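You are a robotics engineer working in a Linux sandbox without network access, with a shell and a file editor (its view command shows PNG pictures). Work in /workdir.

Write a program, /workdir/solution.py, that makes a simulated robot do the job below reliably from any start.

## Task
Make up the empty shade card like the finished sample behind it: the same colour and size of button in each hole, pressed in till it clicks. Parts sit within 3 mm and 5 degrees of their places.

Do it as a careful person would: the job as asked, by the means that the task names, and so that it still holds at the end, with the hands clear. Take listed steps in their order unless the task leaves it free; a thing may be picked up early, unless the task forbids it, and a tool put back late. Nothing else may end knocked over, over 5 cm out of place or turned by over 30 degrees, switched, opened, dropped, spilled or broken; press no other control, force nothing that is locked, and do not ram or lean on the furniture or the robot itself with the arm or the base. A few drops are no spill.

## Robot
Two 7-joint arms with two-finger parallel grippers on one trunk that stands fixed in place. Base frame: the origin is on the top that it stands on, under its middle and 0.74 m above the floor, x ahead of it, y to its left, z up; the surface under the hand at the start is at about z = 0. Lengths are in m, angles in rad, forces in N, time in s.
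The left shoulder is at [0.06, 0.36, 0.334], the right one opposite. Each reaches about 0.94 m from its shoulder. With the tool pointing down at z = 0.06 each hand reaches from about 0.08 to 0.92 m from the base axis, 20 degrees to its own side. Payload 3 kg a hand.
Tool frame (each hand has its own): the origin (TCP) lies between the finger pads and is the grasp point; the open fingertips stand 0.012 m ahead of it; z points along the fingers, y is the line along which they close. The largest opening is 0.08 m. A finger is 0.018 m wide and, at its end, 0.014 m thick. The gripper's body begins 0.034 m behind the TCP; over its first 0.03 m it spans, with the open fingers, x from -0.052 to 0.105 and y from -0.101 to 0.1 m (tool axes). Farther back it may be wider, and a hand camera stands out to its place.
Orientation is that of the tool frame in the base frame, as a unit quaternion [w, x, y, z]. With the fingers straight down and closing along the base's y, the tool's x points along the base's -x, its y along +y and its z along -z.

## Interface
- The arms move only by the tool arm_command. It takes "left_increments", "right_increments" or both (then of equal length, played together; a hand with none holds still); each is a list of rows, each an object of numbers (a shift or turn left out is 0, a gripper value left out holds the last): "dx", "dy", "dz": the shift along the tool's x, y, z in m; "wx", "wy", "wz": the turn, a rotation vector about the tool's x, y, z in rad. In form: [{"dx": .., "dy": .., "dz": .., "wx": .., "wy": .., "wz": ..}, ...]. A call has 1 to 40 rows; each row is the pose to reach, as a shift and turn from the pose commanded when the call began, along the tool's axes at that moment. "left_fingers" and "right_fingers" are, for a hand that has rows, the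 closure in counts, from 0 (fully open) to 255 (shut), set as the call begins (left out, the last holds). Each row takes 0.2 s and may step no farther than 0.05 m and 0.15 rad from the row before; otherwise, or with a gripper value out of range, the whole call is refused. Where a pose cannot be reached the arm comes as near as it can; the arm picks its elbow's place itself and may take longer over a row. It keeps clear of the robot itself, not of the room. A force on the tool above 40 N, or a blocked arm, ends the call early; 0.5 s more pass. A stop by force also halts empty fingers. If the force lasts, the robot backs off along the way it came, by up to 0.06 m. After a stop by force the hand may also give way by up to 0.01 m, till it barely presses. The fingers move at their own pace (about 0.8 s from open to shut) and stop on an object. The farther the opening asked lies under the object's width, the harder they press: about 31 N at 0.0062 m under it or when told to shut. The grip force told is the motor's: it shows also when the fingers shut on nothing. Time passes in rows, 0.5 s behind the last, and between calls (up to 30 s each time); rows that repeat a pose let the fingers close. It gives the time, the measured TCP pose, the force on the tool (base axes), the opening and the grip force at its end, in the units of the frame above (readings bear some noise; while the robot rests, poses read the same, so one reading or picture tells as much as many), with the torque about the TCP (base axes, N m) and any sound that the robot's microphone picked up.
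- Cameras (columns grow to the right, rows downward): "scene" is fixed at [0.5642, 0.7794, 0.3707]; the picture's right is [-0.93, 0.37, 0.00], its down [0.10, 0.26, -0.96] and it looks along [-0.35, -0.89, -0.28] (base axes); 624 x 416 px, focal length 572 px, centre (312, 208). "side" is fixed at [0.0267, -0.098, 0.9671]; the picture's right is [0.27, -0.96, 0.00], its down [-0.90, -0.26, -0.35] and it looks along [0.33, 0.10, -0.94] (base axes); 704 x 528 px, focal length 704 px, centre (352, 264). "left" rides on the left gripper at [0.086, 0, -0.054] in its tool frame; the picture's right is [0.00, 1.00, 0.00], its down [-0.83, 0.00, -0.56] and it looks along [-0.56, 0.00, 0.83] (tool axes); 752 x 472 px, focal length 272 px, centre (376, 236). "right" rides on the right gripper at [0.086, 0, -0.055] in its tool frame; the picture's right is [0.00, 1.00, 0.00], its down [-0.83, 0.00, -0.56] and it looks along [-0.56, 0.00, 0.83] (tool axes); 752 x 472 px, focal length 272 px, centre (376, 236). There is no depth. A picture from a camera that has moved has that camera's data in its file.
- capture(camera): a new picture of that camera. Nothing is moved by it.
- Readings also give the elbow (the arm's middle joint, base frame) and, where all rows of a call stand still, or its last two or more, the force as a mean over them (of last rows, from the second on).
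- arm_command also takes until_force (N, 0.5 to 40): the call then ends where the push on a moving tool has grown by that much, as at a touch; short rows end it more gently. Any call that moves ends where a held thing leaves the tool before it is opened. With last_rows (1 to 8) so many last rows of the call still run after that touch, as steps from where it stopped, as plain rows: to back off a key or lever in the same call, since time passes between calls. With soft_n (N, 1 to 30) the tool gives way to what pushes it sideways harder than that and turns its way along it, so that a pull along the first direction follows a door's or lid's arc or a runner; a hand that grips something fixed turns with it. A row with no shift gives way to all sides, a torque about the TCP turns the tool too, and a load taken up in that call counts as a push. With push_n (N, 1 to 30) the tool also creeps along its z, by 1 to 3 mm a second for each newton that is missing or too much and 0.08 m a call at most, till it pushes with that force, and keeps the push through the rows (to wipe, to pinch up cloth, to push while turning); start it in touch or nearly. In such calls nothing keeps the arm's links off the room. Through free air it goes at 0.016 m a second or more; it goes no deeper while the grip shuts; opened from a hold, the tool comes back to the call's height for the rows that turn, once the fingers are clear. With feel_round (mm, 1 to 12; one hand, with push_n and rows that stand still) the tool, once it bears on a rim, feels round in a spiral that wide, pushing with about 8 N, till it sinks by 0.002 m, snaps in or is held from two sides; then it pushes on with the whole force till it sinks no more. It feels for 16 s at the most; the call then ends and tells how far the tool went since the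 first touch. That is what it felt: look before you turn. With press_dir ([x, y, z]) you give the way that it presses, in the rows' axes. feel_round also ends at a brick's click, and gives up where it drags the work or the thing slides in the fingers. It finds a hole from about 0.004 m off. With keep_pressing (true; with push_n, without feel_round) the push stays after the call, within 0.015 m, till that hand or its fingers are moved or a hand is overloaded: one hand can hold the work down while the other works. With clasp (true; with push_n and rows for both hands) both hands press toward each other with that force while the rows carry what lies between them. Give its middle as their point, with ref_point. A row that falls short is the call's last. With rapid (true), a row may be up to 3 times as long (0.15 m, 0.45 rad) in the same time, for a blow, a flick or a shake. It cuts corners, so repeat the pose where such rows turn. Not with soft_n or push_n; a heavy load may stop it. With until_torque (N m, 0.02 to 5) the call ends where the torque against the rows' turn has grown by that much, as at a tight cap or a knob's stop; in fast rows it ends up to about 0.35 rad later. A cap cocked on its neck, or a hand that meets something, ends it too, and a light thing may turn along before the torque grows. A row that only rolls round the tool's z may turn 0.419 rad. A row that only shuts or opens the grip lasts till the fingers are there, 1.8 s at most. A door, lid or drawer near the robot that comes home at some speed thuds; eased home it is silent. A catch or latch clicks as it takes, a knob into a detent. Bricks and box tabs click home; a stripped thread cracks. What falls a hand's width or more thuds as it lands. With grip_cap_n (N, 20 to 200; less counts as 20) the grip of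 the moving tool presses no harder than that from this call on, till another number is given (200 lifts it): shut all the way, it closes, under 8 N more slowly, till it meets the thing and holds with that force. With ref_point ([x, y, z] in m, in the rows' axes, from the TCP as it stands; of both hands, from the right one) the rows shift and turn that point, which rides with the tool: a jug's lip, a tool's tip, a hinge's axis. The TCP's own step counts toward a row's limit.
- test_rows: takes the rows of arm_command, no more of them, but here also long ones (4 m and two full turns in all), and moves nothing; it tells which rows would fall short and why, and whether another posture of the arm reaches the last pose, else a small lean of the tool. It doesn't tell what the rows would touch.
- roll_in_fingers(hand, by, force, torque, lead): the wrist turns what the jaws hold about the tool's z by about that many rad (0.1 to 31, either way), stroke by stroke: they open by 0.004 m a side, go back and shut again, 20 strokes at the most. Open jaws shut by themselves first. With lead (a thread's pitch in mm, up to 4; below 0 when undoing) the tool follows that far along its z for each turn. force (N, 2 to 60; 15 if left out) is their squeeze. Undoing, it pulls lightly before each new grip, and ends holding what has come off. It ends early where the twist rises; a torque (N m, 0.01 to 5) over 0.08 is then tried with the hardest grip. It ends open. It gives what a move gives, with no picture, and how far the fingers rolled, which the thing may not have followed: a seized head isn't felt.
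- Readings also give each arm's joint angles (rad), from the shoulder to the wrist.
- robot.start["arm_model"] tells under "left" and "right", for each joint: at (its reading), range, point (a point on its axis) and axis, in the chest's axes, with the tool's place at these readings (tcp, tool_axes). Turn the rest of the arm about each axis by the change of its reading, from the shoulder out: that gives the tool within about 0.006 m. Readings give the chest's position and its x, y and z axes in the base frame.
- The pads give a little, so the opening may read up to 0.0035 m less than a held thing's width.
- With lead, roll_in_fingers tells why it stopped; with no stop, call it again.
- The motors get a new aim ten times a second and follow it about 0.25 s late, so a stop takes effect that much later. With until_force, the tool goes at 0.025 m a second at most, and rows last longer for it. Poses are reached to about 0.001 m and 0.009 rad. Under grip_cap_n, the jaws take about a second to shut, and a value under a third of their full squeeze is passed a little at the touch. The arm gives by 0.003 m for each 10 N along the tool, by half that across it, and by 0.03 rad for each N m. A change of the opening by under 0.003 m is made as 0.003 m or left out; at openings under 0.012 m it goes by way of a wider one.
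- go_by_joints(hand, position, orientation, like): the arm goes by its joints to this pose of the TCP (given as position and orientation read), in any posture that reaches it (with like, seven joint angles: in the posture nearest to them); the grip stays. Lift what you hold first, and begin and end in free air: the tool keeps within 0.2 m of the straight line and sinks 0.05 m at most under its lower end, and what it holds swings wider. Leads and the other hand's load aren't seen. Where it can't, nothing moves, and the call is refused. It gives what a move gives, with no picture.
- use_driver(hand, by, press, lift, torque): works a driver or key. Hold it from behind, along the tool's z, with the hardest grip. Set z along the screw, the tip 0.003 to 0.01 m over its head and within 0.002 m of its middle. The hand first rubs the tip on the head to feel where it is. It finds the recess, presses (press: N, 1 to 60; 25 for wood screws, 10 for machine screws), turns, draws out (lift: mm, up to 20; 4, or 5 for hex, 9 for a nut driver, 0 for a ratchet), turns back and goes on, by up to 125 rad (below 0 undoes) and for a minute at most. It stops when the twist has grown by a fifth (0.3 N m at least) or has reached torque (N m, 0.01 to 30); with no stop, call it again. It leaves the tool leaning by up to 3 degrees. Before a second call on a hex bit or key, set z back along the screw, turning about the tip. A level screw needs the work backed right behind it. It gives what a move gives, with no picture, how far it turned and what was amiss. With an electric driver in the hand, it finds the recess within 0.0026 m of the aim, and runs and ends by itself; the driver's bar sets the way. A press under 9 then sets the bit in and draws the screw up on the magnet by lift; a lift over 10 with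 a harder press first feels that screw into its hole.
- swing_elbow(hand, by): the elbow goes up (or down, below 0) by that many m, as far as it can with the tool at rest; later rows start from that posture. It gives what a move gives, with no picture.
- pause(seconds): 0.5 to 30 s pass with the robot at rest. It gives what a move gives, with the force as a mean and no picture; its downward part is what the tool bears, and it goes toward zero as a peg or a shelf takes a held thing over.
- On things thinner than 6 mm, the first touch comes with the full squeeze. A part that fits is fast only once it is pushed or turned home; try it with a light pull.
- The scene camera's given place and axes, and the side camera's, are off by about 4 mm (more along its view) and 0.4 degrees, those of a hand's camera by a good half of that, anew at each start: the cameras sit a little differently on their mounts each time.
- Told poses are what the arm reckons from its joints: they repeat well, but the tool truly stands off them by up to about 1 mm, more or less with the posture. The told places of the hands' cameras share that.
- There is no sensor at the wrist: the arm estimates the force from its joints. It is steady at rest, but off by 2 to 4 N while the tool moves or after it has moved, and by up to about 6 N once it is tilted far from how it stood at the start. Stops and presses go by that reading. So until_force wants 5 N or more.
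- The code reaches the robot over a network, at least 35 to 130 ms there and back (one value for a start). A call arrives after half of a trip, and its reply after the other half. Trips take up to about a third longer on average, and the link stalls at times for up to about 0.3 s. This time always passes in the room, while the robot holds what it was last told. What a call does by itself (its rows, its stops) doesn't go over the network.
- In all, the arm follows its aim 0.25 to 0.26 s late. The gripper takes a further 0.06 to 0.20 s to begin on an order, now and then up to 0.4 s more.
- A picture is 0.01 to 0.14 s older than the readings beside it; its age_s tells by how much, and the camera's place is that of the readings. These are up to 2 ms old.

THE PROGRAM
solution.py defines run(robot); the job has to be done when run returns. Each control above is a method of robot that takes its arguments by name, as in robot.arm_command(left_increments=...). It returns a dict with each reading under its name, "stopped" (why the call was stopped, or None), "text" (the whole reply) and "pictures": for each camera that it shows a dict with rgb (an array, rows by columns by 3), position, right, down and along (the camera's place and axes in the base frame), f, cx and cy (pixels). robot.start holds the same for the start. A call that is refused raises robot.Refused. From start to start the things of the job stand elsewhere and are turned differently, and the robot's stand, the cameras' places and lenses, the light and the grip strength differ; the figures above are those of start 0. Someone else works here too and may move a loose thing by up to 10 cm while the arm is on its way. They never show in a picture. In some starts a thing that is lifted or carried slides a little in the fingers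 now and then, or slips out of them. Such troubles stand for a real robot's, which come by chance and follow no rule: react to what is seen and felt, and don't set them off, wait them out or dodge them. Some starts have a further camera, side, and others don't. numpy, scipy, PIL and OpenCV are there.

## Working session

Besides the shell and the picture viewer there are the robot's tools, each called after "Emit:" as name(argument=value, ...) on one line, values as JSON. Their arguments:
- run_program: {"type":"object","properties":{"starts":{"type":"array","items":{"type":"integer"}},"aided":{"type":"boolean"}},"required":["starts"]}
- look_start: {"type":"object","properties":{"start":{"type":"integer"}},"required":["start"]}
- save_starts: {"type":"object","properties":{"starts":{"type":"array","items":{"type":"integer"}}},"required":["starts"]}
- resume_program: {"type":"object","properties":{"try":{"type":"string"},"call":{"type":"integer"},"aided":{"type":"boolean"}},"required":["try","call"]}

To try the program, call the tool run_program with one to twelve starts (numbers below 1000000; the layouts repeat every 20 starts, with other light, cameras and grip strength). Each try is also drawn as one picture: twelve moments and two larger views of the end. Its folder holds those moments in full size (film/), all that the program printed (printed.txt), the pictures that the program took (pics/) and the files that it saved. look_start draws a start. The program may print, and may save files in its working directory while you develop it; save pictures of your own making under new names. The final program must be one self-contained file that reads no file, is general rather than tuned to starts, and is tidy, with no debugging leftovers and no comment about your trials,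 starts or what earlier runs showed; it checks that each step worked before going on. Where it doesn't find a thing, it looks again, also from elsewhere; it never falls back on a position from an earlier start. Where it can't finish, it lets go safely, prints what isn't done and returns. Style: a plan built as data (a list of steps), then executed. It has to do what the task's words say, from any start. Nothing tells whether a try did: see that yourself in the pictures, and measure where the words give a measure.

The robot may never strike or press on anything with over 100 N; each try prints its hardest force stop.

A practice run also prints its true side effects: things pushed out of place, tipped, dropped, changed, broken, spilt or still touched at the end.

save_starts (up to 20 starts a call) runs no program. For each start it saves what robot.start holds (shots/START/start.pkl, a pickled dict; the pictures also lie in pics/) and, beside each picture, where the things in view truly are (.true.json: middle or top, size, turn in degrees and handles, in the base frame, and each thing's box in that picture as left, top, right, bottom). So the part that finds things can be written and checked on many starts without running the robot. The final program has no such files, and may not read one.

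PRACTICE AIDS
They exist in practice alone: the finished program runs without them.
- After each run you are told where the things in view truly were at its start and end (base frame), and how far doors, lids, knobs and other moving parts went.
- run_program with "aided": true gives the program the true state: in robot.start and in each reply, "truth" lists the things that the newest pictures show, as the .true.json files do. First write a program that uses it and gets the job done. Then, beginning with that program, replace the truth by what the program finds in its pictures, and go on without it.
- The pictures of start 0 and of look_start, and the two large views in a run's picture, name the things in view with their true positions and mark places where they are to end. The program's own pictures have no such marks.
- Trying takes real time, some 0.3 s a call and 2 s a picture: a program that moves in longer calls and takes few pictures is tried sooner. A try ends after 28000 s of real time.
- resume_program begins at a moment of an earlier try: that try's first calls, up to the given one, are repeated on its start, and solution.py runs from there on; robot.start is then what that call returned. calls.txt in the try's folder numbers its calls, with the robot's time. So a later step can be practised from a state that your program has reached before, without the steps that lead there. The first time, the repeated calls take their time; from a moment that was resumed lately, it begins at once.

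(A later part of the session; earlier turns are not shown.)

```bash
cd /workdir && cat src/e_job.py
```

```text
# ------------------------------------------------------------------ the job

HOVER = 0.034  # from this far short of its goal the camera sees past the fingers and their load
OVERVIEWS = [(0.40, 0.13, 0.26, 0, 0.42), (0.34, 0.13, 0.26, 0, 0.55), (0.40, -0.13, 0.26, 0, 0.42),
             (0.34, -0.13, 0.26, 0, 0.55), (0.47, 0.0, 0.30, 0, 0.45), (0.36, 0.0, 0.34, 0, 0.5)]
SIDE_VIEWS = [(0.025, 0.055), (0.07, 0), (0.025, -0.055), (0, 0), (-0.02, 0.04), (-0.02, -0.04)]
PARKED = (0.42, 0.38, 0.56, 0, 0)
MEETING = np.array([0.42, 0.0, 0.36])
# Where to feel for a hole, in mm along and across the camera's view.
TRIES = [(0, 0), (-1.5, 0), (1.5, 0), (0, 1.3), (0, -1.3), (-3, 0), (3, 0), (-4.5, 0), (4.5, 0)]


def mirrored(pose, side):
    return np.array(pose) * (1, side, 1, side, 1)


class Job:
    """The actions that the plan is made of. Each raises Trouble where it did not work."""

    def __init__(self, robot):
        self.sounds = []
        self.arms = {name: Arm(robot, name, self.sounds) for name in SHOULDERS}
        self.bench = Bench()
        self.active = None
        self.drawn = []

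    def name(self, cell):
        return "the {} {} button".format(*self.bench.wanted[cell])

    # Getting about

    def park(self, arm):
        if arm is self.active and (arm.pose[2] < ABOVE_ALL or arm.side * arm.pose[1] < 0):
            self.travel(arm, [np.r_[HUB + (0.04, arm.side * 0.1), ABOVE_ALL, 0.0, 0.0]])
        arm.go(mirrored(PARKED, arm.side), opening=None if arm.load else FULL_OPENING)
        if arm is self.active:
            self.active = None

    def clear_hands(self):
        for arm in self.arms.values():
            self.park(arm)

    def engage(self, arm):
        """Give the table to one arm; the other waits high up at its own side."""
        if arm is not self.active:
            if self.active:
                self.park(self.active)
            self.active = arm
            arm.go(mirrored(OVERVIEWS[0], arm.side))

    def travel(self, arm, goals, hover=0.0, opening=None):
        """Go to hover at the first of the goals that can be reached, and return that goal."""
        self.engage(arm)
        for goal in goals[:8]:
            for route in islice(self.bench.routes(arm, backed(goal, hover), opening or arm.opening), 3):
                if arm.can_follow([*route, goal]):
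                    if opening and arm.pose[2] < CRUISE - 0.012:
                        arm.go(route.pop(0))
                    arm.go(*route, opening=opening)
                    return goal
        if goals and arm.pose[2] < 0.1:
            for route in islice(self.bench.routes(arm, toward_hub(arm.pose, 0.15), arm.opening), 1):
                arm.go(*route)
                return self.travel(arm, goals, hover, opening)
        raise OutOfReach(f"the {arm.name} hand finds no clear way")

    def change_cost(self, arm):
        return 0.0 if arm is self.active else 1.5

    # Looking

    def overviews(self, arm):
        """Views of the table, each from another spot, beginning on the side where the hand is."""
        self.engage(arm)
        side = np.copysign(1, arm.pose[1])
        for pose in OVERVIEWS:
            if length(arm.pose - mirrored(pose, side)) > 0.01:
                self.travel(arm, [mirrored(pose, side)], opening=None if arm.load else FULL_OPENING)
            yield arm.look()

    def survey(self, hand):
        """Find the card and the blocks; returns the view that showed the card."""
        for view in self.overviews(self.arms[hand]):
            if self.bench.note(view):
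                return view
        raise Trouble("the empty card is not in sight")

    def take_stock(self):
        """Look on from other spots until enough buttons of each colour have been seen."""
        views = self.overviews(self.active)
        while self.bench.lacking() and (view := next(views, None)):
            self.bench.note(view)

    def revisit_block(self, spot):
        """Look on from other spots until the block nearest to a spot has been seen anew."""
        before = self.bench.block_nearest(spot)
        for view in self.overviews(self.active):
            self.bench.note(view)
            if all(block is not before for block in self.bench.blocks):
                return

    def read_sample(self, hand):
        """Read the sample until two views agree on each of its cells."""
        arm, bench = self.arms[hand], self.bench
        readings = []
        for across, back in ((0, 0), (0, 0), (0.05, 0.02), (-0.05, 0.02), (0.14, 0.05), (-0.14, 0.05)):
            if bench.sample is None:
                pose = np.array([0.42 - back, bench.card[1] + across, ABOVE_ALL, 0.0, -0.3])
            else:
                pose = np.r_[to_base(bench.sample, (across, -0.075 - back)), 0.215,
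                             bench.sample[2] + np.pi / 2, -0.35]
            self.travel(arm, [pose], opening=FULL_OPENING)
            view = arm.look()
            place = find_sample(view)
            if place is not None:
                bench.sample = place
                readings += read_sample_cells(view, place).items()
                bench.wanted = dict(r for r in sorted(readings, key=readings.count) if readings.count(r) > 1)
                if len(bench.wanted) == len(CELLS):
                    return
        raise Trouble("the sample could not be read")

    def calibrate(self, hand):
        """Find how the hand's camera sits, from views of the eyelets at several turns."""
        arm, bench = self.arms[hand], self.bench
        overview = self.survey(hand)
        middle = to_base(bench.card, CELLS.mean(axis=0))
        radial = middle - arm.shoulder
        middle = middle + radial / length(radial) * max(0.015, 0.33 - length(radial))
        views = []
        for swing, z in ((1.1, 0.10), (0.3, 0.07), (-0.6, 0.10)):
            yaw = bearing(radial) + arm.side * swing
            self.travel(arm, [np.r_[middle + share * (HUB - middle), z + 0.05 * share, yaw, 0.0]
                              for share in (0, 0.5, 1)], opening=FULL_OPENING)
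            views.append(arm.look())
        mount, card, misfit = fit_mount(views, bench.card)
        DEBUG('calib', hand, np.round(mount * 1e3, 1), np.round(card, 4), round(misfit, 2))
        if misfit > 0.7 or length(mount[:3]) > 0.015 or length(mount[3:]) > 0.025:
            raise Trouble(f"the {hand} camera's views of the card do not agree")
        arm.mount, bench.card = mount, card
        bench.note_blocks(overview.set_mount(mount))

    def shows_filled(self, view, cell):
        top = self.bench.hole(cell) + lifted(circle(8) * 0.005, HEAD)
        return view.covers(view.masks[self.bench.wanted[cell][1]], top).mean() > 0.2

    def card_eyelets(self, view):
        """The open holes that a close view shows, if the card still lies where it did."""
        bench = self.bench
        eyelets = {c: xy for c, xy in find_eyelets(view, bench.card).items() if c not in bench.filled}
        agree = []
        for cell in range(len(CELLS)):
            hole = bench.hole(cell)
            if cell in bench.filled and view.shows_disc(hole + UP * HEAD, 0.007):
                agree.append(self.shows_filled(view, cell))
            elif view.shows_disc(hole, 0.012) and length(hole - view.position) < 0.17:
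                agree.append(cell in eyelets or cell in bench.filled)
        share = header_share(view, bench.card)
        DEBUG('card', sum(agree), len(agree), share)
        if agree.count(False) > len(agree) // 6 or (share is not None and share < 0.15):
            return {}
        return eyelets

    def examine(self, colour, spot):
        """Look at a spot from close by and from several sides; the button there, or None."""
        bench, views = self.bench, []
        ways = cheapest_first((cost + self.change_cost(arm), arm, pose) for arm in self.arms.values()
                              for cost, pose in bench.poses_for(arm, spot, UP * 0.06, 0.0, FULL_OPENING))
        others = [button.origin + button_points(SIZES[button.size]) for button in bench.buttons()
                  if button.colour == colour and length(button.middle - spot) > 0.015]
        for _, arm, pose in ways[:1]:
            for shift in SIDE_VIEWS:
                with suppress(OutOfReach):
                    if len(views) < 3 and bench.overhang(shifted(pose, *shift)) < bench.overhang(pose) + 0.02:
                        self.travel(arm, [shifted(pose, *shift)], opening=FULL_OPENING)
                        views.append(arm.look(leave_out=others))
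        return fit_stray(views, colour, spot)

    def search(self, cell):
        """Look all over the table for a button that is not where it should be."""
        bench, colour = self.bench, self.bench.wanted[cell][1]
        explained, views = [button.middle for button in bench.stock if button.colour == colour], []
        for view in self.overviews(self.active):
            bench.note(view)
            in_card = [bench.hole(filled) + UP * HEAD / 2 for filled in bench.filled]
            spots = [spot for earlier in views for spot in low_patches(view, earlier, colour)
                     if not bench.cluttered(spot[:2] + circle(12) * 0.015).any()]
            for spot in sorted(spots, key=lambda spot: length(spot - bench.hole(cell))):
                if all(length(spot - other) > 0.015 for other in explained + in_card):
                    explained.append(spot)
                    button = self.examine(colour, spot)
                    DEBUG('stray', np.round(spot, 3), button and (np.round(button.origin + .0015 * button.axis, 4), round(np.degrees(button.tilt)), round(bearing(button.axis), 2), round(button.diameter, 4)), TRUTH(*bench.wanted[cell]))
                    if button:
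                        return bench.note_stray(button)
            views.append(view)
        raise Trouble(f"{self.name(cell)} is not in sight")

    def inspect(self):
        """Open the cells again in which no view shows a button of the right colour."""
        unseen = set(self.bench.filled)
        for view in self.overviews(self.active):
            if self.bench.note(view):
                unseen = {cell for cell in unseen if not self.shows_filled(view, cell)}
            if not unseen:
                return
        self.bench.filled -= unseen

    # Taking buttons

    def ways_to_take(self, button, cell=None):
        """(cost, arm, poses) for the arms that can take a standing button, and bring it to a cell."""
        bench, ways, width = self.bench, [], SIZES[button.size]
        for arm, lean in product(self.arms.values(), (0.0, -0.2)):
            offset = UP * (GRIP_HEIGHT + 0.009 * abs(lean))
            puts = takes = bench.poses_for(arm, button.origin, offset, lean, width + self.play(button))
            if takes and cell is not None:
                puts = bench.poses_for(arm, bench.hole(cell), offset, lean, width + 0.004)
            if puts:
                cost = takes[0][0] + puts[0][0] + 20 * abs(lean) + self.change_cost(arm)
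                ways.append((cost, arm, [pose for _, pose in takes]))
        return cheapest_first(ways)

    def play(self, button):
        return PLAY if button.origin[2] == BLOCK_TOP else TIGHT_PLAY

    def approach(self, button, cell=None):
        """Hover over a standing button and look at it; returns the pose that grips it."""
        for _, arm, poses in self.ways_to_take(button, cell):
            with suppress(OutOfReach):
                pose = self.travel(arm, poses, HOVER, SIZES[button.size] + self.play(button))
                break
        else:
            raise OutOfReach(f"the {button.colour} button is out of reach")
        seen = measure_button(arm.look(), button)
        if seen is None:
            self.bench.stock.remove(button)
            self.revisit_block(button.origin)
            raise Trouble(f"the {button.colour} button is no longer where it was")
        DEBUG('seen', arm.name, np.round(pose, 2), button.colour, seen[1], np.round((seen[0] - button.origin) * 1e3, 1))
        shift = (seen[0] - button.origin) * (1, 1, 0)
        button.origin, button.diameter = button.origin + shift, seen[1]
        return pose + np.r_[shift, 0, 0]

    def grip(self, pose, opening):
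        arm = self.active
        arm.go(at_least(pose, arm.pose[2] - 0.01), raised(pose, 0.018), opening=opening)
        arm.go(pose, until_force=12)
        arm.move(opening=0.0)

    def grip_standing(self, button, pose):
        """Shut the fingers on a standing button, which also tells its size for sure."""
        self.grip(pose, SIZES[button.size] + self.play(button))
        size = self.active.gripped_size()
        if size is None:
            self.active.let_go()
            raise Trouble(f"the fingers did not close on the {button.colour} button")
        button.diameter, button.measured = SIZES[size], True

    def fetch(self, cell, button):
        """Take a standing button, if it turns out to be the one for the cell."""
        bench = self.bench
        try:
            pose = self.approach(button, cell)
        except OutOfReach:
            return self.make_room(cell, button)
        if button is bench.button_for(cell):
            arm = self.active
            bench.stock.remove(button)
            self.grip_standing(button, pose)
            if button.kind == bench.wanted[cell]:
                offset = (button.origin - arm.position) @ arm.axes * (1, 0, 1)
                arm.load = Load(button.colour, button.size, offset, pose[4], arm.opening)
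            else:
                arm.let_go()
                bench.stock.append(button)

    def fetch_toppled(self, cell, button):
        """Take a button that lies tilted or on its edge, leaning the hand to suit."""
        bench, size, ways = self.bench, self.bench.wanted[cell][0], []
        for arm in self.arms.values():
            for cost, pose, upright, skew in bench.toppled_grips(arm, button)[:10]:
                offset = (button.origin - pose[:3]) @ tool_axes(pose) * (1, 0, 1)
                square = (abs(skew) < 0.3 and abs(upright) < 0.35 and bool(
                    bench.poses_for(arm, bench.hole(cell), offset, upright, SIZES[size] + 0.004)))
                load = Load(button.colour, size, offset, upright, 0.0, square)
                ways.append((cost + self.change_cost(arm) + 4 * (not square), arm, pose, load))
        bench.stock.remove(button)
        for _, arm, pose, load in cheapest_first(ways):
            with suppress(OutOfReach):
                self.travel(arm, [pose], HOVER, SIZES[size] + TIGHT_PLAY)
                DEBUG('toppled', arm.name, round(_, 1), np.round(pose, 2), round(load.lean, 2), load.square)
                self.grip(pose, SIZES[size] + TIGHT_PLAY)
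                load.square &= arm.gripped_size() == size
                return self.take_up(load)
        raise OutOfReach(f"there is no room to grip {self.name(cell)}")

    def fetch_upturned(self, cell, button):
        """Take a button that lies on its face by the shank, and pass it to the other hand."""
        offset, opening = UP * (FINGERTIP + 0.0015), 2 * SHANK_RADIUS + TIGHT_PLAY
        ways = cheapest_first((cost + self.change_cost(arm), arm, pose) for arm in self.arms.values()
                              for cost, pose in self.bench.poses_for(arm, button.origin, offset, 0.0, opening))
        self.bench.stock.remove(button)
        if not ways:
            raise OutOfReach(f"there is no room to grip {self.name(cell)}")
        giver = ways[0][1]
        self.grip(self.travel(giver, [pose for _, arm, pose in ways if arm is giver], HOVER, opening), opening)
        self.take_up(Load(button.colour, self.bench.wanted[cell][0], offset, np.pi, 0.0, square=False))
        self.hand_over()

    def take_up(self, load):
        arm = self.active
        DEBUG('take', arm.opening, arm.squeeze)
        if arm.opening < 0.002 or arm.squeeze < 10:
            arm.let_go()
            raise Trouble(f"the fingers missed the {load.colour} button")
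        arm.load = replace(load, width=arm.opening)

    def hand_over(self):
        """The hands meet tip to tip, and the free one takes the button by its head."""
        giver, load = self.active, self.active.load
        taker = next(arm for arm in self.arms.values() if arm is not giver)
        offset = UP * (GRIP_HEIGHT + 0.0005)
        self.travel(giver, [mirrored(OVERVIEWS[0], giver.side)])
        self.travel(giver, [pose_at(MEETING, load.offset, giver.side * np.pi / 2, np.pi / 2)])
        pose = pose_at(giver.load_frame()[0], offset, taker.side * np.pi / 2, np.pi / 2)
        try:
            taker.go(backed(pose, 0.12), backed(pose, 0.025), opening=SIZES[load.size] + PLAY)
            taker.go(pose, until_force=12)
            taker.move(opening=0.0)
            DEBUG('handover', taker.opening, np.round((taker.position - pose[:3]) * 1e3, 1))
            if taker.gripped_size() != load.size:
                raise Trouble(f"the {taker.name} hand did not get hold of the {load.colour} button")
            taker.load, self.active = Load(load.colour, load.size, offset, 0.0, taker.opening), taker
        finally:
            idle = giver if self.active is taker else taker
            idle.let_go()
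            idle.move(backed(idle.pose, 0.1))
            self.park(idle)
        self.travel(taker, [mirrored(OVERVIEWS[0], taker.side)])

    # Blocks that stand too close to the robot

    def draw(self, spare, shift):
        """Slide a block over the table, with a spare button in it for a handle."""
        pose = self.approach(spare)
        self.grip_standing(spare, pose)
        arm, start = self.active, self.active.position
        arm.move(pose + np.r_[shift, 0.001, 0, 0], step=0.005, until_force=12)
        arm.let_go()
        self.bench.note_drag(spare, (arm.position - start)[:2])
        return (arm.position - start)[:2]

    def make_room(self, cell, button):
        drags = self.bench.drags(button, cell)
        if not drags:
            raise OutOfReach(f"{self.name(cell)} is out of reach")
        _, spare, shift = drags[0]
        shift = self.draw(spare, shift)
        self.drawn.append((spare.origin, shift))
        self.revisit_block(spare.origin)

    def put_blocks_back(self):
        while self.drawn:
            spot, shift = self.drawn[-1]
            spares = [button for button in self.bench.stock if length(button.origin - spot) < 0.015]
            if not spares:
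                self.revisit_block(spot)
                raise Trouble("the block that was slid aside is no longer where it was left")
            rest = shift + self.draw(spares[0], -shift)
            self.drawn[-1] = (spares[0].origin, rest)
            if length(rest) > 0.008:
                raise Trouble("the block did not slide all the way back")
            self.drawn.pop()

    # Putting buttons in

    def set_down(self):
        """Lay the held button on open table, as nearly upright as the hand can lean."""
        arm, load = self.active, self.active.load
        lean = np.clip(load.lean, LEANS[0], LEANS[-1])
        shape = button_points(SIZES[load.size], shank=True) @ turn("Y", lean - load.lean).T
        for spot in self.bench.open_spots(arm)[:25]:
            origin = lifted(spot, 0.001 - shape[:, 2].min())
            poses = self.bench.poses_for(arm, origin, load.offset, lean, SIZES[load.size] + TIGHT_PLAY)
            with suppress(OutOfReach):
                pose = self.travel(arm, [pose for _, pose in poses], hover=0.012)
                DEBUG('set down', np.round(pose, 2), round(lean - load.lean, 2))
                arm.move(pose, step=0.002, until_force=6)
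                return arm.let_go()
        raise OutOfReach("there is no open spot to lay the button down")

    def measure_load(self, view):
        """See where the button now sits in the fingers; a marked change is a slide downward."""
        arm, load = self.active, self.active.load
        origin, axes = arm.load_frame()
        _, pixel = match_rims(view, origin, axes, SIZES[load.size], (4, 16))
        ray = view.ray(pixel)
        below = view.position + ray * ((origin - view.position) @ axes[:, 0]) / (ray @ axes[:, 0])
        slide = below[2] - origin[2]
        DEBUG('load', round(_, 2), np.round((below - origin) @ arm.axes * 1e3, 1), np.round(load.offset * 1e3, 1), TRUTH(load.size, load.colour))
        seen = view.at_height(pixel, origin[2] + slide * (1.0 if slide < -0.0025 else 0.25))
        load.offset = (seen - arm.position) @ arm.axes

    def line_up(self, cell):
        """Carry the button over its hole and look at both; returns the pose that seats it."""
        arm, bench, load = self.active, self.bench, self.active.load
        poses = bench.poses_for(arm, bench.hole(cell), load.offset, load.lean, SIZES[load.size] + 0.004)
        try:
            pose = self.travel(arm, [pose for _, pose in poses], HOVER)
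        except OutOfReach:
            load.square = False
            raise
        view = arm.look()
        eyelets = self.card_eyelets(view)
        if cell not in eyelets:
            self.survey(arm.name)
            raise Trouble("the card is no longer where it was")
        DEBUG('eyelet', np.round(pose, 2), np.round((eyelets[cell] - bench.hole(cell)[:2]) * 1e3, 1))
        bench.card[:2] += eyelets[cell] - bench.hole(cell)[:2]
        self.measure_load(view)
        return np.r_[bench.hole(cell) - arm.axes @ load.offset, pose[3:]]

    def snapped(self):
        return any("snap" in sound for sound in self.sounds)

    def insert(self, cell):
        """Feel the held button's shank into its hole, press, and let go."""
        arm, bench, load = self.active, self.bench, self.active.load
        home = self.line_up(cell)
        clear = SHANK + 0.004
        for ahead, aside in np.array(TRIES) / 1000:
            aim = shifted(home, ahead, aside)
            arm.go(at_least(arm.pose, home[2] + clear), raised(aim, clear))
            arm.move(raised(aim, -0.006), step=0.002, until_force=9)
            height = arm.position[2] - home[2]
            DEBUG('press', (float(ahead * 1e3), float(aside * 1e3)), np.round((arm.position - home[:3]) * 1e3, 1), self.snapped())
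            if self.snapped() or -0.0045 < height < 0.003:
                break
        else:
            load.square = False
            raise Trouble(f"{self.name(cell)} does not go into its hole")
        arm.let_go()
        if self.snapped():
            bench.filled.add(cell)
        else:
            bench.stock.append(Button(load.colour, SIZES[load.size], bench.hole(cell) + UP * PROUD, True))

    def press_home(self, cell, button):
        """Press the button that stands in its hole with the shut fingers, till it snaps."""
        top = raised(self.approach(button), DOME)
        arm = self.active
        arm.go(raised(top, 0.005), raised(top, 0.005), opening=0.001)
        for force in (12, 22):
            arm.move(raised(top, -0.012), step=0.002, until_force=force)
            DEBUG('top', force, np.round((arm.position - top[:3]) * 1e3, 1), self.snapped())
            if self.snapped():
                self.bench.stock.remove(button)
                return self.bench.filled.add(cell)
        self.bench.stock.remove(button)
        raise Trouble(f"{self.name(cell)} did not click")

    def fill(self, cell):
        """Get a cell's button home, from wherever and however it lies now."""
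        bench = self.bench
        size, colour = bench.wanted[cell]
        for _ in range(12):
            button, load = bench.button_for(cell), self.active.load
            if load and load.square and (load.size, load.colour) == (size, colour):
                self.insert(cell)
            elif load:
                self.set_down()
            elif button is None or (button.size != size and colour in bench.lacking()):
                self.search(cell)
            elif button.tilt == np.pi:
                self.fetch_upturned(cell, button)
            elif button.tilt > 0:
                self.fetch_toppled(cell, button)
            elif length(button.origin - bench.hole(cell)) < 0.004:
                self.press_home(cell, button)
            else:
                self.fetch(cell, button)
            if cell in bench.filled:
                return self.sounds.clear()
        raise Trouble(f"{self.name(cell)} is still not in")

    def empty_hand(self):
        """Lay down a button that is still held; where no open spot is found, right below the hand."""
        arm = self.active
        if arm and arm.load:
            try:
                self.set_down()
            except OutOfReach:
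                arm.move(raised(arm.pose, FINGERTIP - arm.pose[2]), step=0.004, until_force=6)
                arm.let_go()
```

```bash
cd /workdir && cat src/b_vision.py
```

```text
# ------------------------------------------------------------------ seeing

OUTWARD = circle(40)
EDGE_GLOSS = 0.35  # pixels of a glossy button's outline that mirror its surroundings
TABLE_STEP = 0.001
TABLE = lattice(np.arange(0.0, 0.70, TABLE_STEP), np.arange(-0.52, 0.52, TABLE_STEP))


@dataclass(eq=False)
class Blob:
    """A patch of button colour; extent is its reach along each OUTWARD direction."""
    colour: str
    centre: np.ndarray
    extent: np.ndarray
    area: float


@dataclass(eq=False)
class Button:
    """A loose button; its diameter is a guess until the fingers have measured it."""
    colour: str
    diameter: float
    origin: np.ndarray
    measured: bool = False
    axis: np.ndarray = field(default_factory=UP.copy)

    @property
    def middle(self):
        return self.origin + self.axis * HEAD / 2

    @property
    def tilt(self):
        return np.arctan2(length(self.axis[:2]), self.axis[2])

    @property
    def size(self):
        return nearest_size(self.diameter)

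    @property
    def kind(self):
        return self.size, self.colour


class View:
    """A hand camera's picture; mount corrects the camera's told place and axes."""

    def __init__(self, picture, mount, in_the_way=()):
        self.picture = picture
        self.focal = picture["f"]
        self.middle = np.array([picture["cx"], picture["cy"]]) - 0.5
        self.set_mount(mount)
        self.hidden = np.ones(picture["rgb"].shape[:2], np.uint8)
        self.hidden[2:-2, 2:-2] = 0
        for points in in_the_way:
            hull = cv2.convexHull(np.round(self.project(points)).astype(np.int32))
            cv2.fillConvexPoly(self.hidden, hull, 1)
            cv2.polylines(self.hidden, [hull], True, 1, 7)

    def set_mount(self, mount):
        told = np.stack([self.picture[key] for key in ("right", "down", "along")], axis=1)
        self.position = self.picture["position"] + told @ mount[:3]
        self.axes = told @ Rotation.from_rotvec(mount[3:6]).as_matrix()
        return self

    def project(self, points):
        local = (points - self.position) @ self.axes
        return self.middle + self.focal * local[..., :2] / np.maximum(local[..., 2:], 0.005)

    def ray(self, pixels):
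        return lifted((pixels - self.middle) / self.focal, 1.0) @ self.axes.T

    def at_height(self, pixels, z):
        ray = self.ray(pixels)
        return self.position + ray * (z - self.position[2]) / np.minimum(ray[..., 2:], -1e-3)

    def read(self, image, pixels):
        """An image's values at fractional pixels, zero beyond its border."""
        grid = np.atleast_2d(pixels).astype(np.float32)
        grid = grid.reshape(-1, grid.shape[-2], 2)
        values = cv2.remap(image, grid, None, cv2.INTER_LINEAR)
        return values.reshape(pixels.shape[:-1] + image.shape[2:])

    def covers(self, mask, points):
        return self.read(mask.astype(np.float32), self.project(points)) > 0.5

    def shows(self, points):
        return self.covers(self.hidden == 0, points)

    def shows_disc(self, centre, radius):
        return self.shows(centre + lifted(np.vstack([circle(12) * radius, (0, 0)]), 0.0)).all()

    @cached_property
    def rgb(self):
        """The picture from 0 to 1, white-balanced on its brighter part."""
        rgb = np.asarray(self.picture["rgb"], np.float32) / 255
        pixels = rgb[::4, ::4].reshape(-1, 3) + 1e-3
        level = pixels.min(axis=1)
        low, high = np.percentile(level, (60, 90))
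        pale = pixels[(level >= low) & (level <= high)]
        white = np.median(pale / pale.mean(axis=1, keepdims=True), axis=0)
        return rgb / np.clip(white, 0.85, 1.15)

    @cached_property
    def hsv(self):
        return cv2.split(cv2.cvtColor(cv2.GaussianBlur(self.rgb, (0, 0), 0.6), cv2.COLOR_RGB2HSV))

    def tinted(self, hue, spread, saturation):
        h, s, v = self.hsv
        return (np.abs((h - hue + 180) % 360 - 180) < spread) & (s > saturation) & (s * v > 0.04)

    @cached_property
    def masks(self):
        return {name: self.tinted(*shade) & (self.hidden == 0) for name, shade in COLOURS.items()}

    @cached_property
    def wood(self):
        return self.tinted(32, 20, 0.22) & ~self.masks["orange"]

    @cached_property
    def navy(self):
        return self.tinted(220, 30, 0.15)

    @cached_property
    def blobs(self):
        return [blob for colour, mask in self.masks.items() for blob in self.patches(colour, mask)]

    @cached_property
    def pale_blobs(self):
        """The patches with their parts that shade or glare has dulled."""
        masks = {colour: self.tinted(hue, spread + 3, max(0.2, 0.55 * saturation)) & (self.hidden == 0)
                 for colour, (hue, spread, saturation) in COLOURS.items()}
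        return [blob for colour, mask in masks.items() for blob in self.patches(colour, mask)]

    def fullest_blob(self, spot, colours=COLOURS):
        """The largest patch at a spot that is no larger than a button, or None."""
        metre = self.focal / ((spot - self.position) @ self.axes[:, 2])
        near = [blob for blob in self.blobs + self.pale_blobs
                if blob.colour in colours and blob.area < (0.036 * metre) ** 2
                and length(blob.centre - self.project(spot)) < 0.018 * metre]
        return max(near, key=lambda blob: blob.area, default=None)

    def patches(self, colour, mask):
        mask = cv2.morphologyEx(mask.astype(np.uint8), cv2.MORPH_OPEN, disc(1))
        mask = cv2.morphologyEx(mask, cv2.MORPH_CLOSE, disc(2))
        for outline in cv2.findContours(mask, cv2.RETR_EXTERNAL, cv2.CHAIN_APPROX_NONE)[0]:
            hull = cv2.convexHull(outline)
            m = cv2.moments(hull)
            if m["m00"] > 30 and cv2.contourArea(outline) > 0.45 * m["m00"]:
                centre = np.array([m["m10"], m["m01"]]) / m["m00"]
                yield Blob(colour, centre, self.edge_extent(hull[:, 0]), m["m00"])

    def edge_extent(self, hull):
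        """Refine a hull's extent to where the colour is half way to its surroundings'."""
        reach = hull @ OUTWARD.T
        weights = np.exp(2 * (reach - reach.max(axis=0)))
        tips = weights.T @ hull / weights.sum(axis=0)[:, None]
        steps = np.arange(5.0, -4.0, -0.25)
        lines = tips[:, None] + steps[:, None] * OUTWARD[:, None]
        sideways = OUTWARD[:, None, ::-1] * (1, -1)
        colours = np.mean([self.read(self.rgb, lines + k * sideways) for k in (-1, 0, 1)], axis=0)
        ground = colours[:, steps > 3.4].mean(axis=1, keepdims=True) + 0.01
        ground /= length(ground)[..., None]
        unlike = length(colours - (colours * ground).sum(axis=2, keepdims=True) * ground)
        half = np.median(unlike[:, steps < -0.5], axis=1, keepdims=True) / 2
        edge = steps[((unlike >= half) & (steps < 3.4)).argmax(axis=1)] + 0.125
        return (tips * OUTWARD).sum(axis=1) + edge

    @cached_property
    def edges(self):
        """Edge directions as doubled-angle vectors, long where an edge stands out."""
        level = cv2.GaussianBlur(np.log(self.rgb + 0.05), (0, 0), 0.6)
        du, dv = (cv2.Scharr(level, -1, *order, scale=1 / 32) for order in ((1, 0), (0, 1)))
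        vectors = np.dstack([(du ** 2 - dv ** 2).mean(axis=2), (2 * du * dv).mean(axis=2)])
        nearby = cv2.dilate(length(vectors), disc(2))
        return vectors / (nearby + 0.02 ** 2)[..., None]

    def extent(self, points):
        return (self.project(points) @ OUTWARD.T).max(axis=0)


def disc(radius):
    return cv2.getStructuringElement(cv2.MORPH_ELLIPSE, (2 * radius + 1,) * 2)


def peak_offset(before, peak, after):
    return np.clip(0.5 * (before - after) / np.minimum(before - 2 * peak + after, -1e-9), -1, 1)


def find_dark_disc(view, xy, z, radius, search):
    """How clearly a level disc shows darker than its surroundings near a point, and its middle."""
    step, half = 0.00025, 30
    slack = round(search / step)
    offsets = lattice(*[np.arange(-half - slack, half + slack + 1) * step] * 2)
    patch = view.read(view.rgb, view.project(lifted(xy + offsets, z)))
    slope = np.dstack(np.gradient(cv2.GaussianBlur(np.log(patch[..., 2] + 0.03), (0, 0), 1.2)))
    slope /= (cv2.dilate(length(slope), disc(3)) + 0.015)[..., None]
    spokes = offsets[slack:-slack, slack:-slack]
    rim = np.exp(-((length(spokes) - radius) / 0.0004) ** 2)
    outward = spokes / radius * (rim / rim.sum())[..., None]
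    score = cv2.matchTemplate(slope, outward.astype(np.float32), cv2.TM_CCORR)
    i, j = np.unravel_index(score.argmax(), score.shape)
    if min(i, j) == 0 or max(i, j) == 2 * slack:
        return 0.0, xy
    shift = (i + peak_offset(*score[i - 1:i + 2, j]), j + peak_offset(*score[i, j - 1:j + 2]))
    return score[i, j], xy + (np.array(shift) - slack) * step


def find_eyelet(view, xy, search):
    """The middle of the eyelet near a point, by its brass ring or, in glare, its bore; or None."""
    if view.shows_disc(lifted(xy, CARD_TOP), 0.009):
        for depth, radius, least in ((0.0, EYELET_RADIUS, 0.55), (COUNTERSINK, BORE_RADIUS, 0.42)):
            score, middle = find_dark_disc(view, xy, CARD_TOP - depth, radius, search)
            if score > least:
                return middle
    return None


def find_eyelets(view, card, search=0.005):
    found = {cell: find_eyelet(view, xy, search) for cell, xy in enumerate(to_base(card, CELLS))}
    return {cell: xy for cell, xy in found.items() if xy is not None}


def fit_on_plane(view, blob, origin, axes):
    """Origin, diameter and misfit (m) of a button that stands on a known plane."""
    def misfit(x):
        points = origin + (button_points(x[2]) + (x[0], x[1], 0)) @ axes.T
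        return view.extent(points) - EDGE_GLOSS - blob.extent

    fit = least_squares(misfit, [0.0, 0.0, SIZES["medium"]], x_scale=0.001, max_nfev=8)
    pixel = length(origin - view.position) / view.focal
    return origin + axes[:, :2] @ fit.x[:2], fit.x[2], fit.fun.std() * pixel


def standing_buttons(view, z, near=None, within=np.inf):
    """The fully shown buttons, taken to stand upright on a surface at height z."""
    found = []
    for blob in view.blobs:
        guess = lifted(view.at_height(blob.centre, z + HEAD / 2)[:2], z)
        if length(guess - view.position) > 0.55:
            continue
        if near is not None and length(guess[:2] - near[:2]) > within:
            continue
        origin, diameter, misfit = fit_on_plane(view, blob, guess, np.eye(3))
        if (0.011 < diameter < 0.033 and misfit < 0.0015
                and view.shows_disc(origin + UP * HEAD / 2, diameter / 2 + 0.001)):
            found.append(Button(blob.colour, diameter, origin))
    return found


def match_rims(view, origin, axes, diameter, slack):
    """Slide a button's outline and rims over the picture's edges, by slack pixels.

    Returns the best score and the pixel where the button's origin then lies.
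    """
    hull = view.project(origin + button_points(diameter) @ axes.T)
    pixels, normals = [hull[(hull @ OUTWARD.T).argmax(axis=0)]], [OUTWARD]
    for radius in (diameter / 2 - CHAMFER, diameter / 2 * DOME_SHARE):
        rim = view.project(origin + lifted(circle(32) * radius, HEAD) @ axes.T)
        pixels.append(rim)
        normals.append((np.roll(rim, -1, axis=0) - np.roll(rim, 1, axis=0))[:, ::-1] * (1, -1))
    pixels, normals = np.vstack(pixels), heading(2 * bearing(np.vstack(normals).T))
    best = np.zeros(2)
    for reach, step in ((np.ceil(slack), 1.0), ((0.75, 0.75), 0.25)):
        shifts = best + box_points(-np.array(reach), reach, step)
        scores = (view.read(view.edges, pixels + shifts[:, None]) * normals).sum(axis=2).mean(axis=1)
        best = shifts[scores.argmax()]
    return scores.max(), view.project(origin) + best


def groove_share(view, origin, axes, diameter):
    """How much of the dark groove round a button's dome shows where it should."""
    level = cv2.GaussianBlur(np.log(view.rgb.max(axis=2) + 0.02), (0, 0), 0.5)
    lines = np.minimum(cv2.morphologyEx(level, cv2.MORPH_BLACKHAT, disc(2)) / 0.15, 1)
    groove = view.project(origin + lifted(circle(32) * diameter / 2 * DOME_SHARE, HEAD) @ axes.T)
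    return view.read(lines, groove + box_points((-2, -2), (2, 2), 0.5)[:, None]).mean(axis=1).max()


def measure_button(view, expected):
    """Origin and diameter of a button that stands about as expected in a close view, or None."""
    rough, diameters = expected, SIZES.values()
    if expected.colour in COLOURS:
        near = [button for button in standing_buttons(view, expected.origin[2], expected.origin, 0.015)
                if button.colour == expected.colour]
        if not near:
            return None
        rough = near[0]
        diameters = [SIZES[(expected if expected.measured else rough).size]]
    slack = 0.005 * view.focal / length(rough.origin - view.position)
    matches = [(*match_rims(view, rough.origin, np.eye(3), diameter, (slack, slack)), diameter)
               for diameter in diameters]
    score, pixel, diameter = max(matches, key=lambda match: match[0])
    DEBUG('rims', [float(round(m[0], 2)) for m in matches], round(rough.diameter * 1e3, 1))
    return (view.at_height(pixel, rough.origin[2]), diameter) if score > 0.2 else None


def low_patches(first, second, colour):
    """The points just above the table where two views both show a colour."""
    heights = np.arange(0.004, 0.034, 0.002)[:, None]
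    for a, b in product(first.blobs, second.blobs):
        if a.colour == b.colour == colour:
            points = first.at_height(a.centre, heights)
            gaps = length(points - second.at_height(b.centre, heights))
            if gaps.min() < 0.005:
                yield points[gaps.argmin()]


def fit_stray(views, colour, spot):
    """The button that lies any way up at a spot, from several close views, or None."""
    sightings = [(view, blob) for view in views if (blob := view.fullest_blob(spot, [colour]))]
    if len(sightings) < 2:
        return None

    def frame(x):
        axes = Rotation.from_rotvec(np.r_[x[3:5] * 100, 0]).as_matrix() @ guess
        return x[:3] - axes[:, 2] * HEAD / 2, axes

    def misfit(x):
        origin, axes = frame(x)
        points = origin + button_points(x[5], shank=True) @ axes.T
        return np.concatenate([view.extent(points) - EDGE_GLOSS - blob.extent for view, blob in sightings])

    options = []
    for angles in [(0, 0), (0, np.pi), *product(np.arange(4) * np.pi / 2, (0.6, 1.6))]:
        guess = turn("ZY", *angles)
        fit = least_squares(misfit, np.r_[spot, 0, 0, SIZES["medium"]],
                            loss="soft_l1", f_scale=0.5, x_scale=0.001, max_nfev=25)
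        origin, axes = frame(fit.x)
        # The outline is much the same either way up; the groove round the dome tells.
        grooves = [groove_share(view, origin, axes, SIZES[nearest_size(fit.x[5])]) for view, _ in sightings
                   if (view.position - origin) @ axes[:, 2] > 0.5 * length(view.position - origin)]
        error = np.abs(fit.fun).mean()
        if error < 2.5 and 0.014 < fit.x[5] < 0.032:
            button = Button(colour, fit.x[5], origin, axis=axes[:, 2])
            options.append((error + sum(0.4 - groove for groove in grooves), button))
            DEBUG('   option', round(options[-1][0], 2), round(error, 2), np.round(grooves, 2), round(np.degrees(button.tilt)), round(bearing(button.axis), 2), round(button.diameter * 1e3, 1))
    return cheapest_first(options)[0][1] if options else None


def dark_spots(view):
    """Small dark spots on a pale, even ground at the card's height."""
    pixels = view.project(lifted(TABLE, CARD_TOP))
    grey = np.log(view.read(view.rgb, pixels).mean(axis=2) + 0.03)
    ring = disc(14).astype(np.float32) - np.pad(disc(9), 5)
    ring /= ring.sum()
    around = cv2.filter2D(grey, -1, ring)
    uneven = np.sqrt(np.maximum(cv2.filter2D(grey ** 2, -1, ring) - around ** 2, 0))
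    score = around - cv2.GaussianBlur(grey, (0, 0), 2.0) - 1.5 * uneven
    pale = cv2.filter2D(view.read(view.hsv[1], pixels), -1, ring) < 0.25
    return TABLE[(score == cv2.dilate(score, disc(10))) & (score > 0.25) & pale]


def header_share(view, card):
    """How much of the shown part of the header is navy, or None if little is shown."""
    points = lifted(to_base(card, HEADER), CARD_TOP)
    shown = view.shows(points)
    return view.covers(view.navy, points)[shown].mean() if shown.sum() >= 20 else None


def find_card(view):
    """The card's place, from its grid of holes or buttons and its header, or None."""
    marks = np.array([*dark_spots(view),
                      *(button.origin[:2] for button in standing_buttons(view, CARD_TOP))])
    best, best_score = None, 0.0
    for a, b in permutations(marks, 2):
        if abs(length(b - a) - PITCH[0]) > 0.004:
            continue
        for anchor in CELLS:
            place = fit_place(np.array([anchor, anchor + (PITCH[0], 0)]), np.array([a, b]))
            gaps = length(to_base(place, CELLS)[:, None] - marks)
            hit = gaps.min(axis=1) < 0.007
            if hit.sum() < max(9, best_score - 2):
                continue
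            place = fit_place(CELLS[hit], marks[gaps.argmin(axis=1)[hit]])
            share = header_share(view, place) or 0.0
            if share > 0.35 and hit.sum() + 2 * share > best_score:
                best, best_score = place, hit.sum() + 2 * share
    return best


def fit_mount(views, card):
    """A camera's mount correction, the card's place and the misfit in pixels."""
    sightings = []
    for view in views:
        eyelets = find_eyelets(view, card, search=0.018)
        shown = sum(view.shows_disc(hole, 0.015) for hole in lifted(to_base(card, CELLS), CARD_TOP))
        if len(eyelets) < max(6, shown - 2):
            raise Trouble("the card's eyelets are not where they were expected")
        pixels = view.project(lifted(list(eyelets.values()), CARD_TOP))
        sightings.append((view, CELLS[list(eyelets)], pixels))

    def misfit(x):
        gaps = [view.set_mount(x).project(lifted(to_base(x[6:], cells), CARD_TOP)) - pixels
                for view, cells, pixels in sightings]
        return np.r_[np.vstack(gaps).ravel(), x[:3] * 100, x[3:6] * 60]

    fit = least_squares(misfit, np.r_[np.zeros(6), card], loss="soft_l1", x_scale=0.001)
    return fit.x[:6], fit.x[6:], np.abs(fit.fun).mean()


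def find_blocks(view):
    """Places of the wooden blocks that the view shows whole."""
    points = lifted(TABLE, BLOCK_TOP / 2)
    wood = view.covers(view.wood | np.any(list(view.masks.values()), axis=0), points)
    wood = cv2.morphologyEx(wood.astype(np.uint8), cv2.MORPH_CLOSE, disc(2))
    corners = box_points((*-BLOCK_HALF, 0.0), (*BLOCK_HALF, BLOCK_TOP), 1.0)
    found = []
    for outline in cv2.findContours(wood, cv2.RETR_EXTERNAL, cv2.CHAIN_APPROX_NONE)[0]:
        if not 0.8 < cv2.contourArea(outline) * TABLE_STEP ** 2 / (4 * BLOCK_HALF.prod()) < 1.5:
            continue
        solid = cv2.drawContours(np.zeros_like(wood), [outline], 0, 1, cv2.FILLED)
        solid = cv2.morphologyEx(solid, cv2.MORPH_OPEN, disc(22)) > 0
        patch = TABLE[solid]
        centre, sides, angle = cv2.minAreaRect((patch * 1000).astype(np.float32))
        place = np.r_[np.array(centre) / 1000, np.radians(angle + 90 * (sides[0] < sides[1]))]
        box = lifted(to_base(place, corners[:, :2]), corners[:, 2])
        expected = np.ptp(to_local(place, view.at_height(view.project(box), BLOCK_TOP / 2)), axis=0)
        if (np.abs(np.sort(sides)[::-1] / 1000 - expected).max() < 0.012
                and view.covers(view.wood, lifted(patch[::20], BLOCK_TOP)).mean() > 0.5):
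            found.append(place)
    return found


def socket_is_empty(view, xy):
    """Whether bare wood shows all round a block's hole."""
    return view.covers(view.wood, lifted(xy + circle(16) * 0.007, BLOCK_TOP)).mean() > 0.9


def bare_table(view):
    """Where the view shows nothing but the plain table top."""
    grey = cv2.GaussianBlur(np.log(view.rgb.mean(axis=2) + 0.05), (0, 0), 0.8)
    busy = (np.abs(grey - cv2.GaussianBlur(grey, (0, 0), 2.5)) > 0.04) | (view.hsv[1] > 0.3)
    busy = cv2.morphologyEx(busy.astype(np.uint8), cv2.MORPH_CLOSE, disc(9))
    return view.covers((busy | view.hidden) == 0, lifted(TABLE, 0.0))


def sample_face(place):
    """Middle and axes of the sample card's face."""
    return lifted(place[:2], SAMPLE_MIDDLE), turn("ZX", place[2], SAMPLE_LEAN)


def on_sample(place, xy, height=0.0):
    middle, axes = sample_face(place)
    return middle + lifted(xy, height) @ axes.T


def find_sample(view):
    """The sample's place, from its leaning grid of buttons and red header, or None."""
    centres = np.array([blob.centre for blob in view.blobs]).reshape(-1, 2)
    heads = on_sample(np.zeros(3), CELLS, HEAD / 2)
    red = view.tinted(0, 15, 0.4)

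    def gaps(place):
        to_blobs = view.project(on_sample(place, CELLS, HEAD / 2))[:, None] - centres
        return to_blobs[np.arange(len(CELLS)), length(to_blobs).argmin(axis=1)]

    best, best_score = None, 0.0
    for cell in (0, 1, 2, 4, 5, 6, 8, 9, 10):
        for a, b in permutations(view.at_height(centres, heads[cell, 2])[:, :2], 2):
            if abs(length(b - a) - PITCH[0]) > 0.005 or abs(wrap(bearing(b - a) + np.pi / 2)) > 1.2:
                continue
            place = fit_place(heads[cell:cell + 2, :2], np.array([a, b]))
            hit = length(gaps(place)) < 7
            if hit.sum() >= 8 and hit.sum() > best_score:
                place = least_squares(lambda x: gaps(x)[hit].ravel(), place, x_scale=0.01).x
                if view.covers(red, on_sample(place, HEADER)).mean() > 0.3:
                    best, best_score = place, hit.sum()
    return best


def read_sample_cells(view, place):
    """(size, colour) for each of the sample's cells that shows clearly."""
    kinds = {}
    for cell, xy in enumerate(CELLS):
        blob = view.fullest_blob(on_sample(place, xy, HEAD / 2))
        if blob is None:
            continue
        seat = on_sample(place, xy)
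        origin, diameter, misfit = fit_on_plane(view, blob, seat, sample_face(place)[1])
        size = nearest_size(diameter)
        rim = on_sample(place, xy + circle(12) * (diameter / 2 + 0.002), HEAD / 2)
        if (length(origin - seat) < 0.004 and misfit < 0.001
                and abs(diameter - SIZES[size]) < 0.002 and view.shows(rim).all()):
            kinds[cell] = (size, blob.colour)
    return kinds
```

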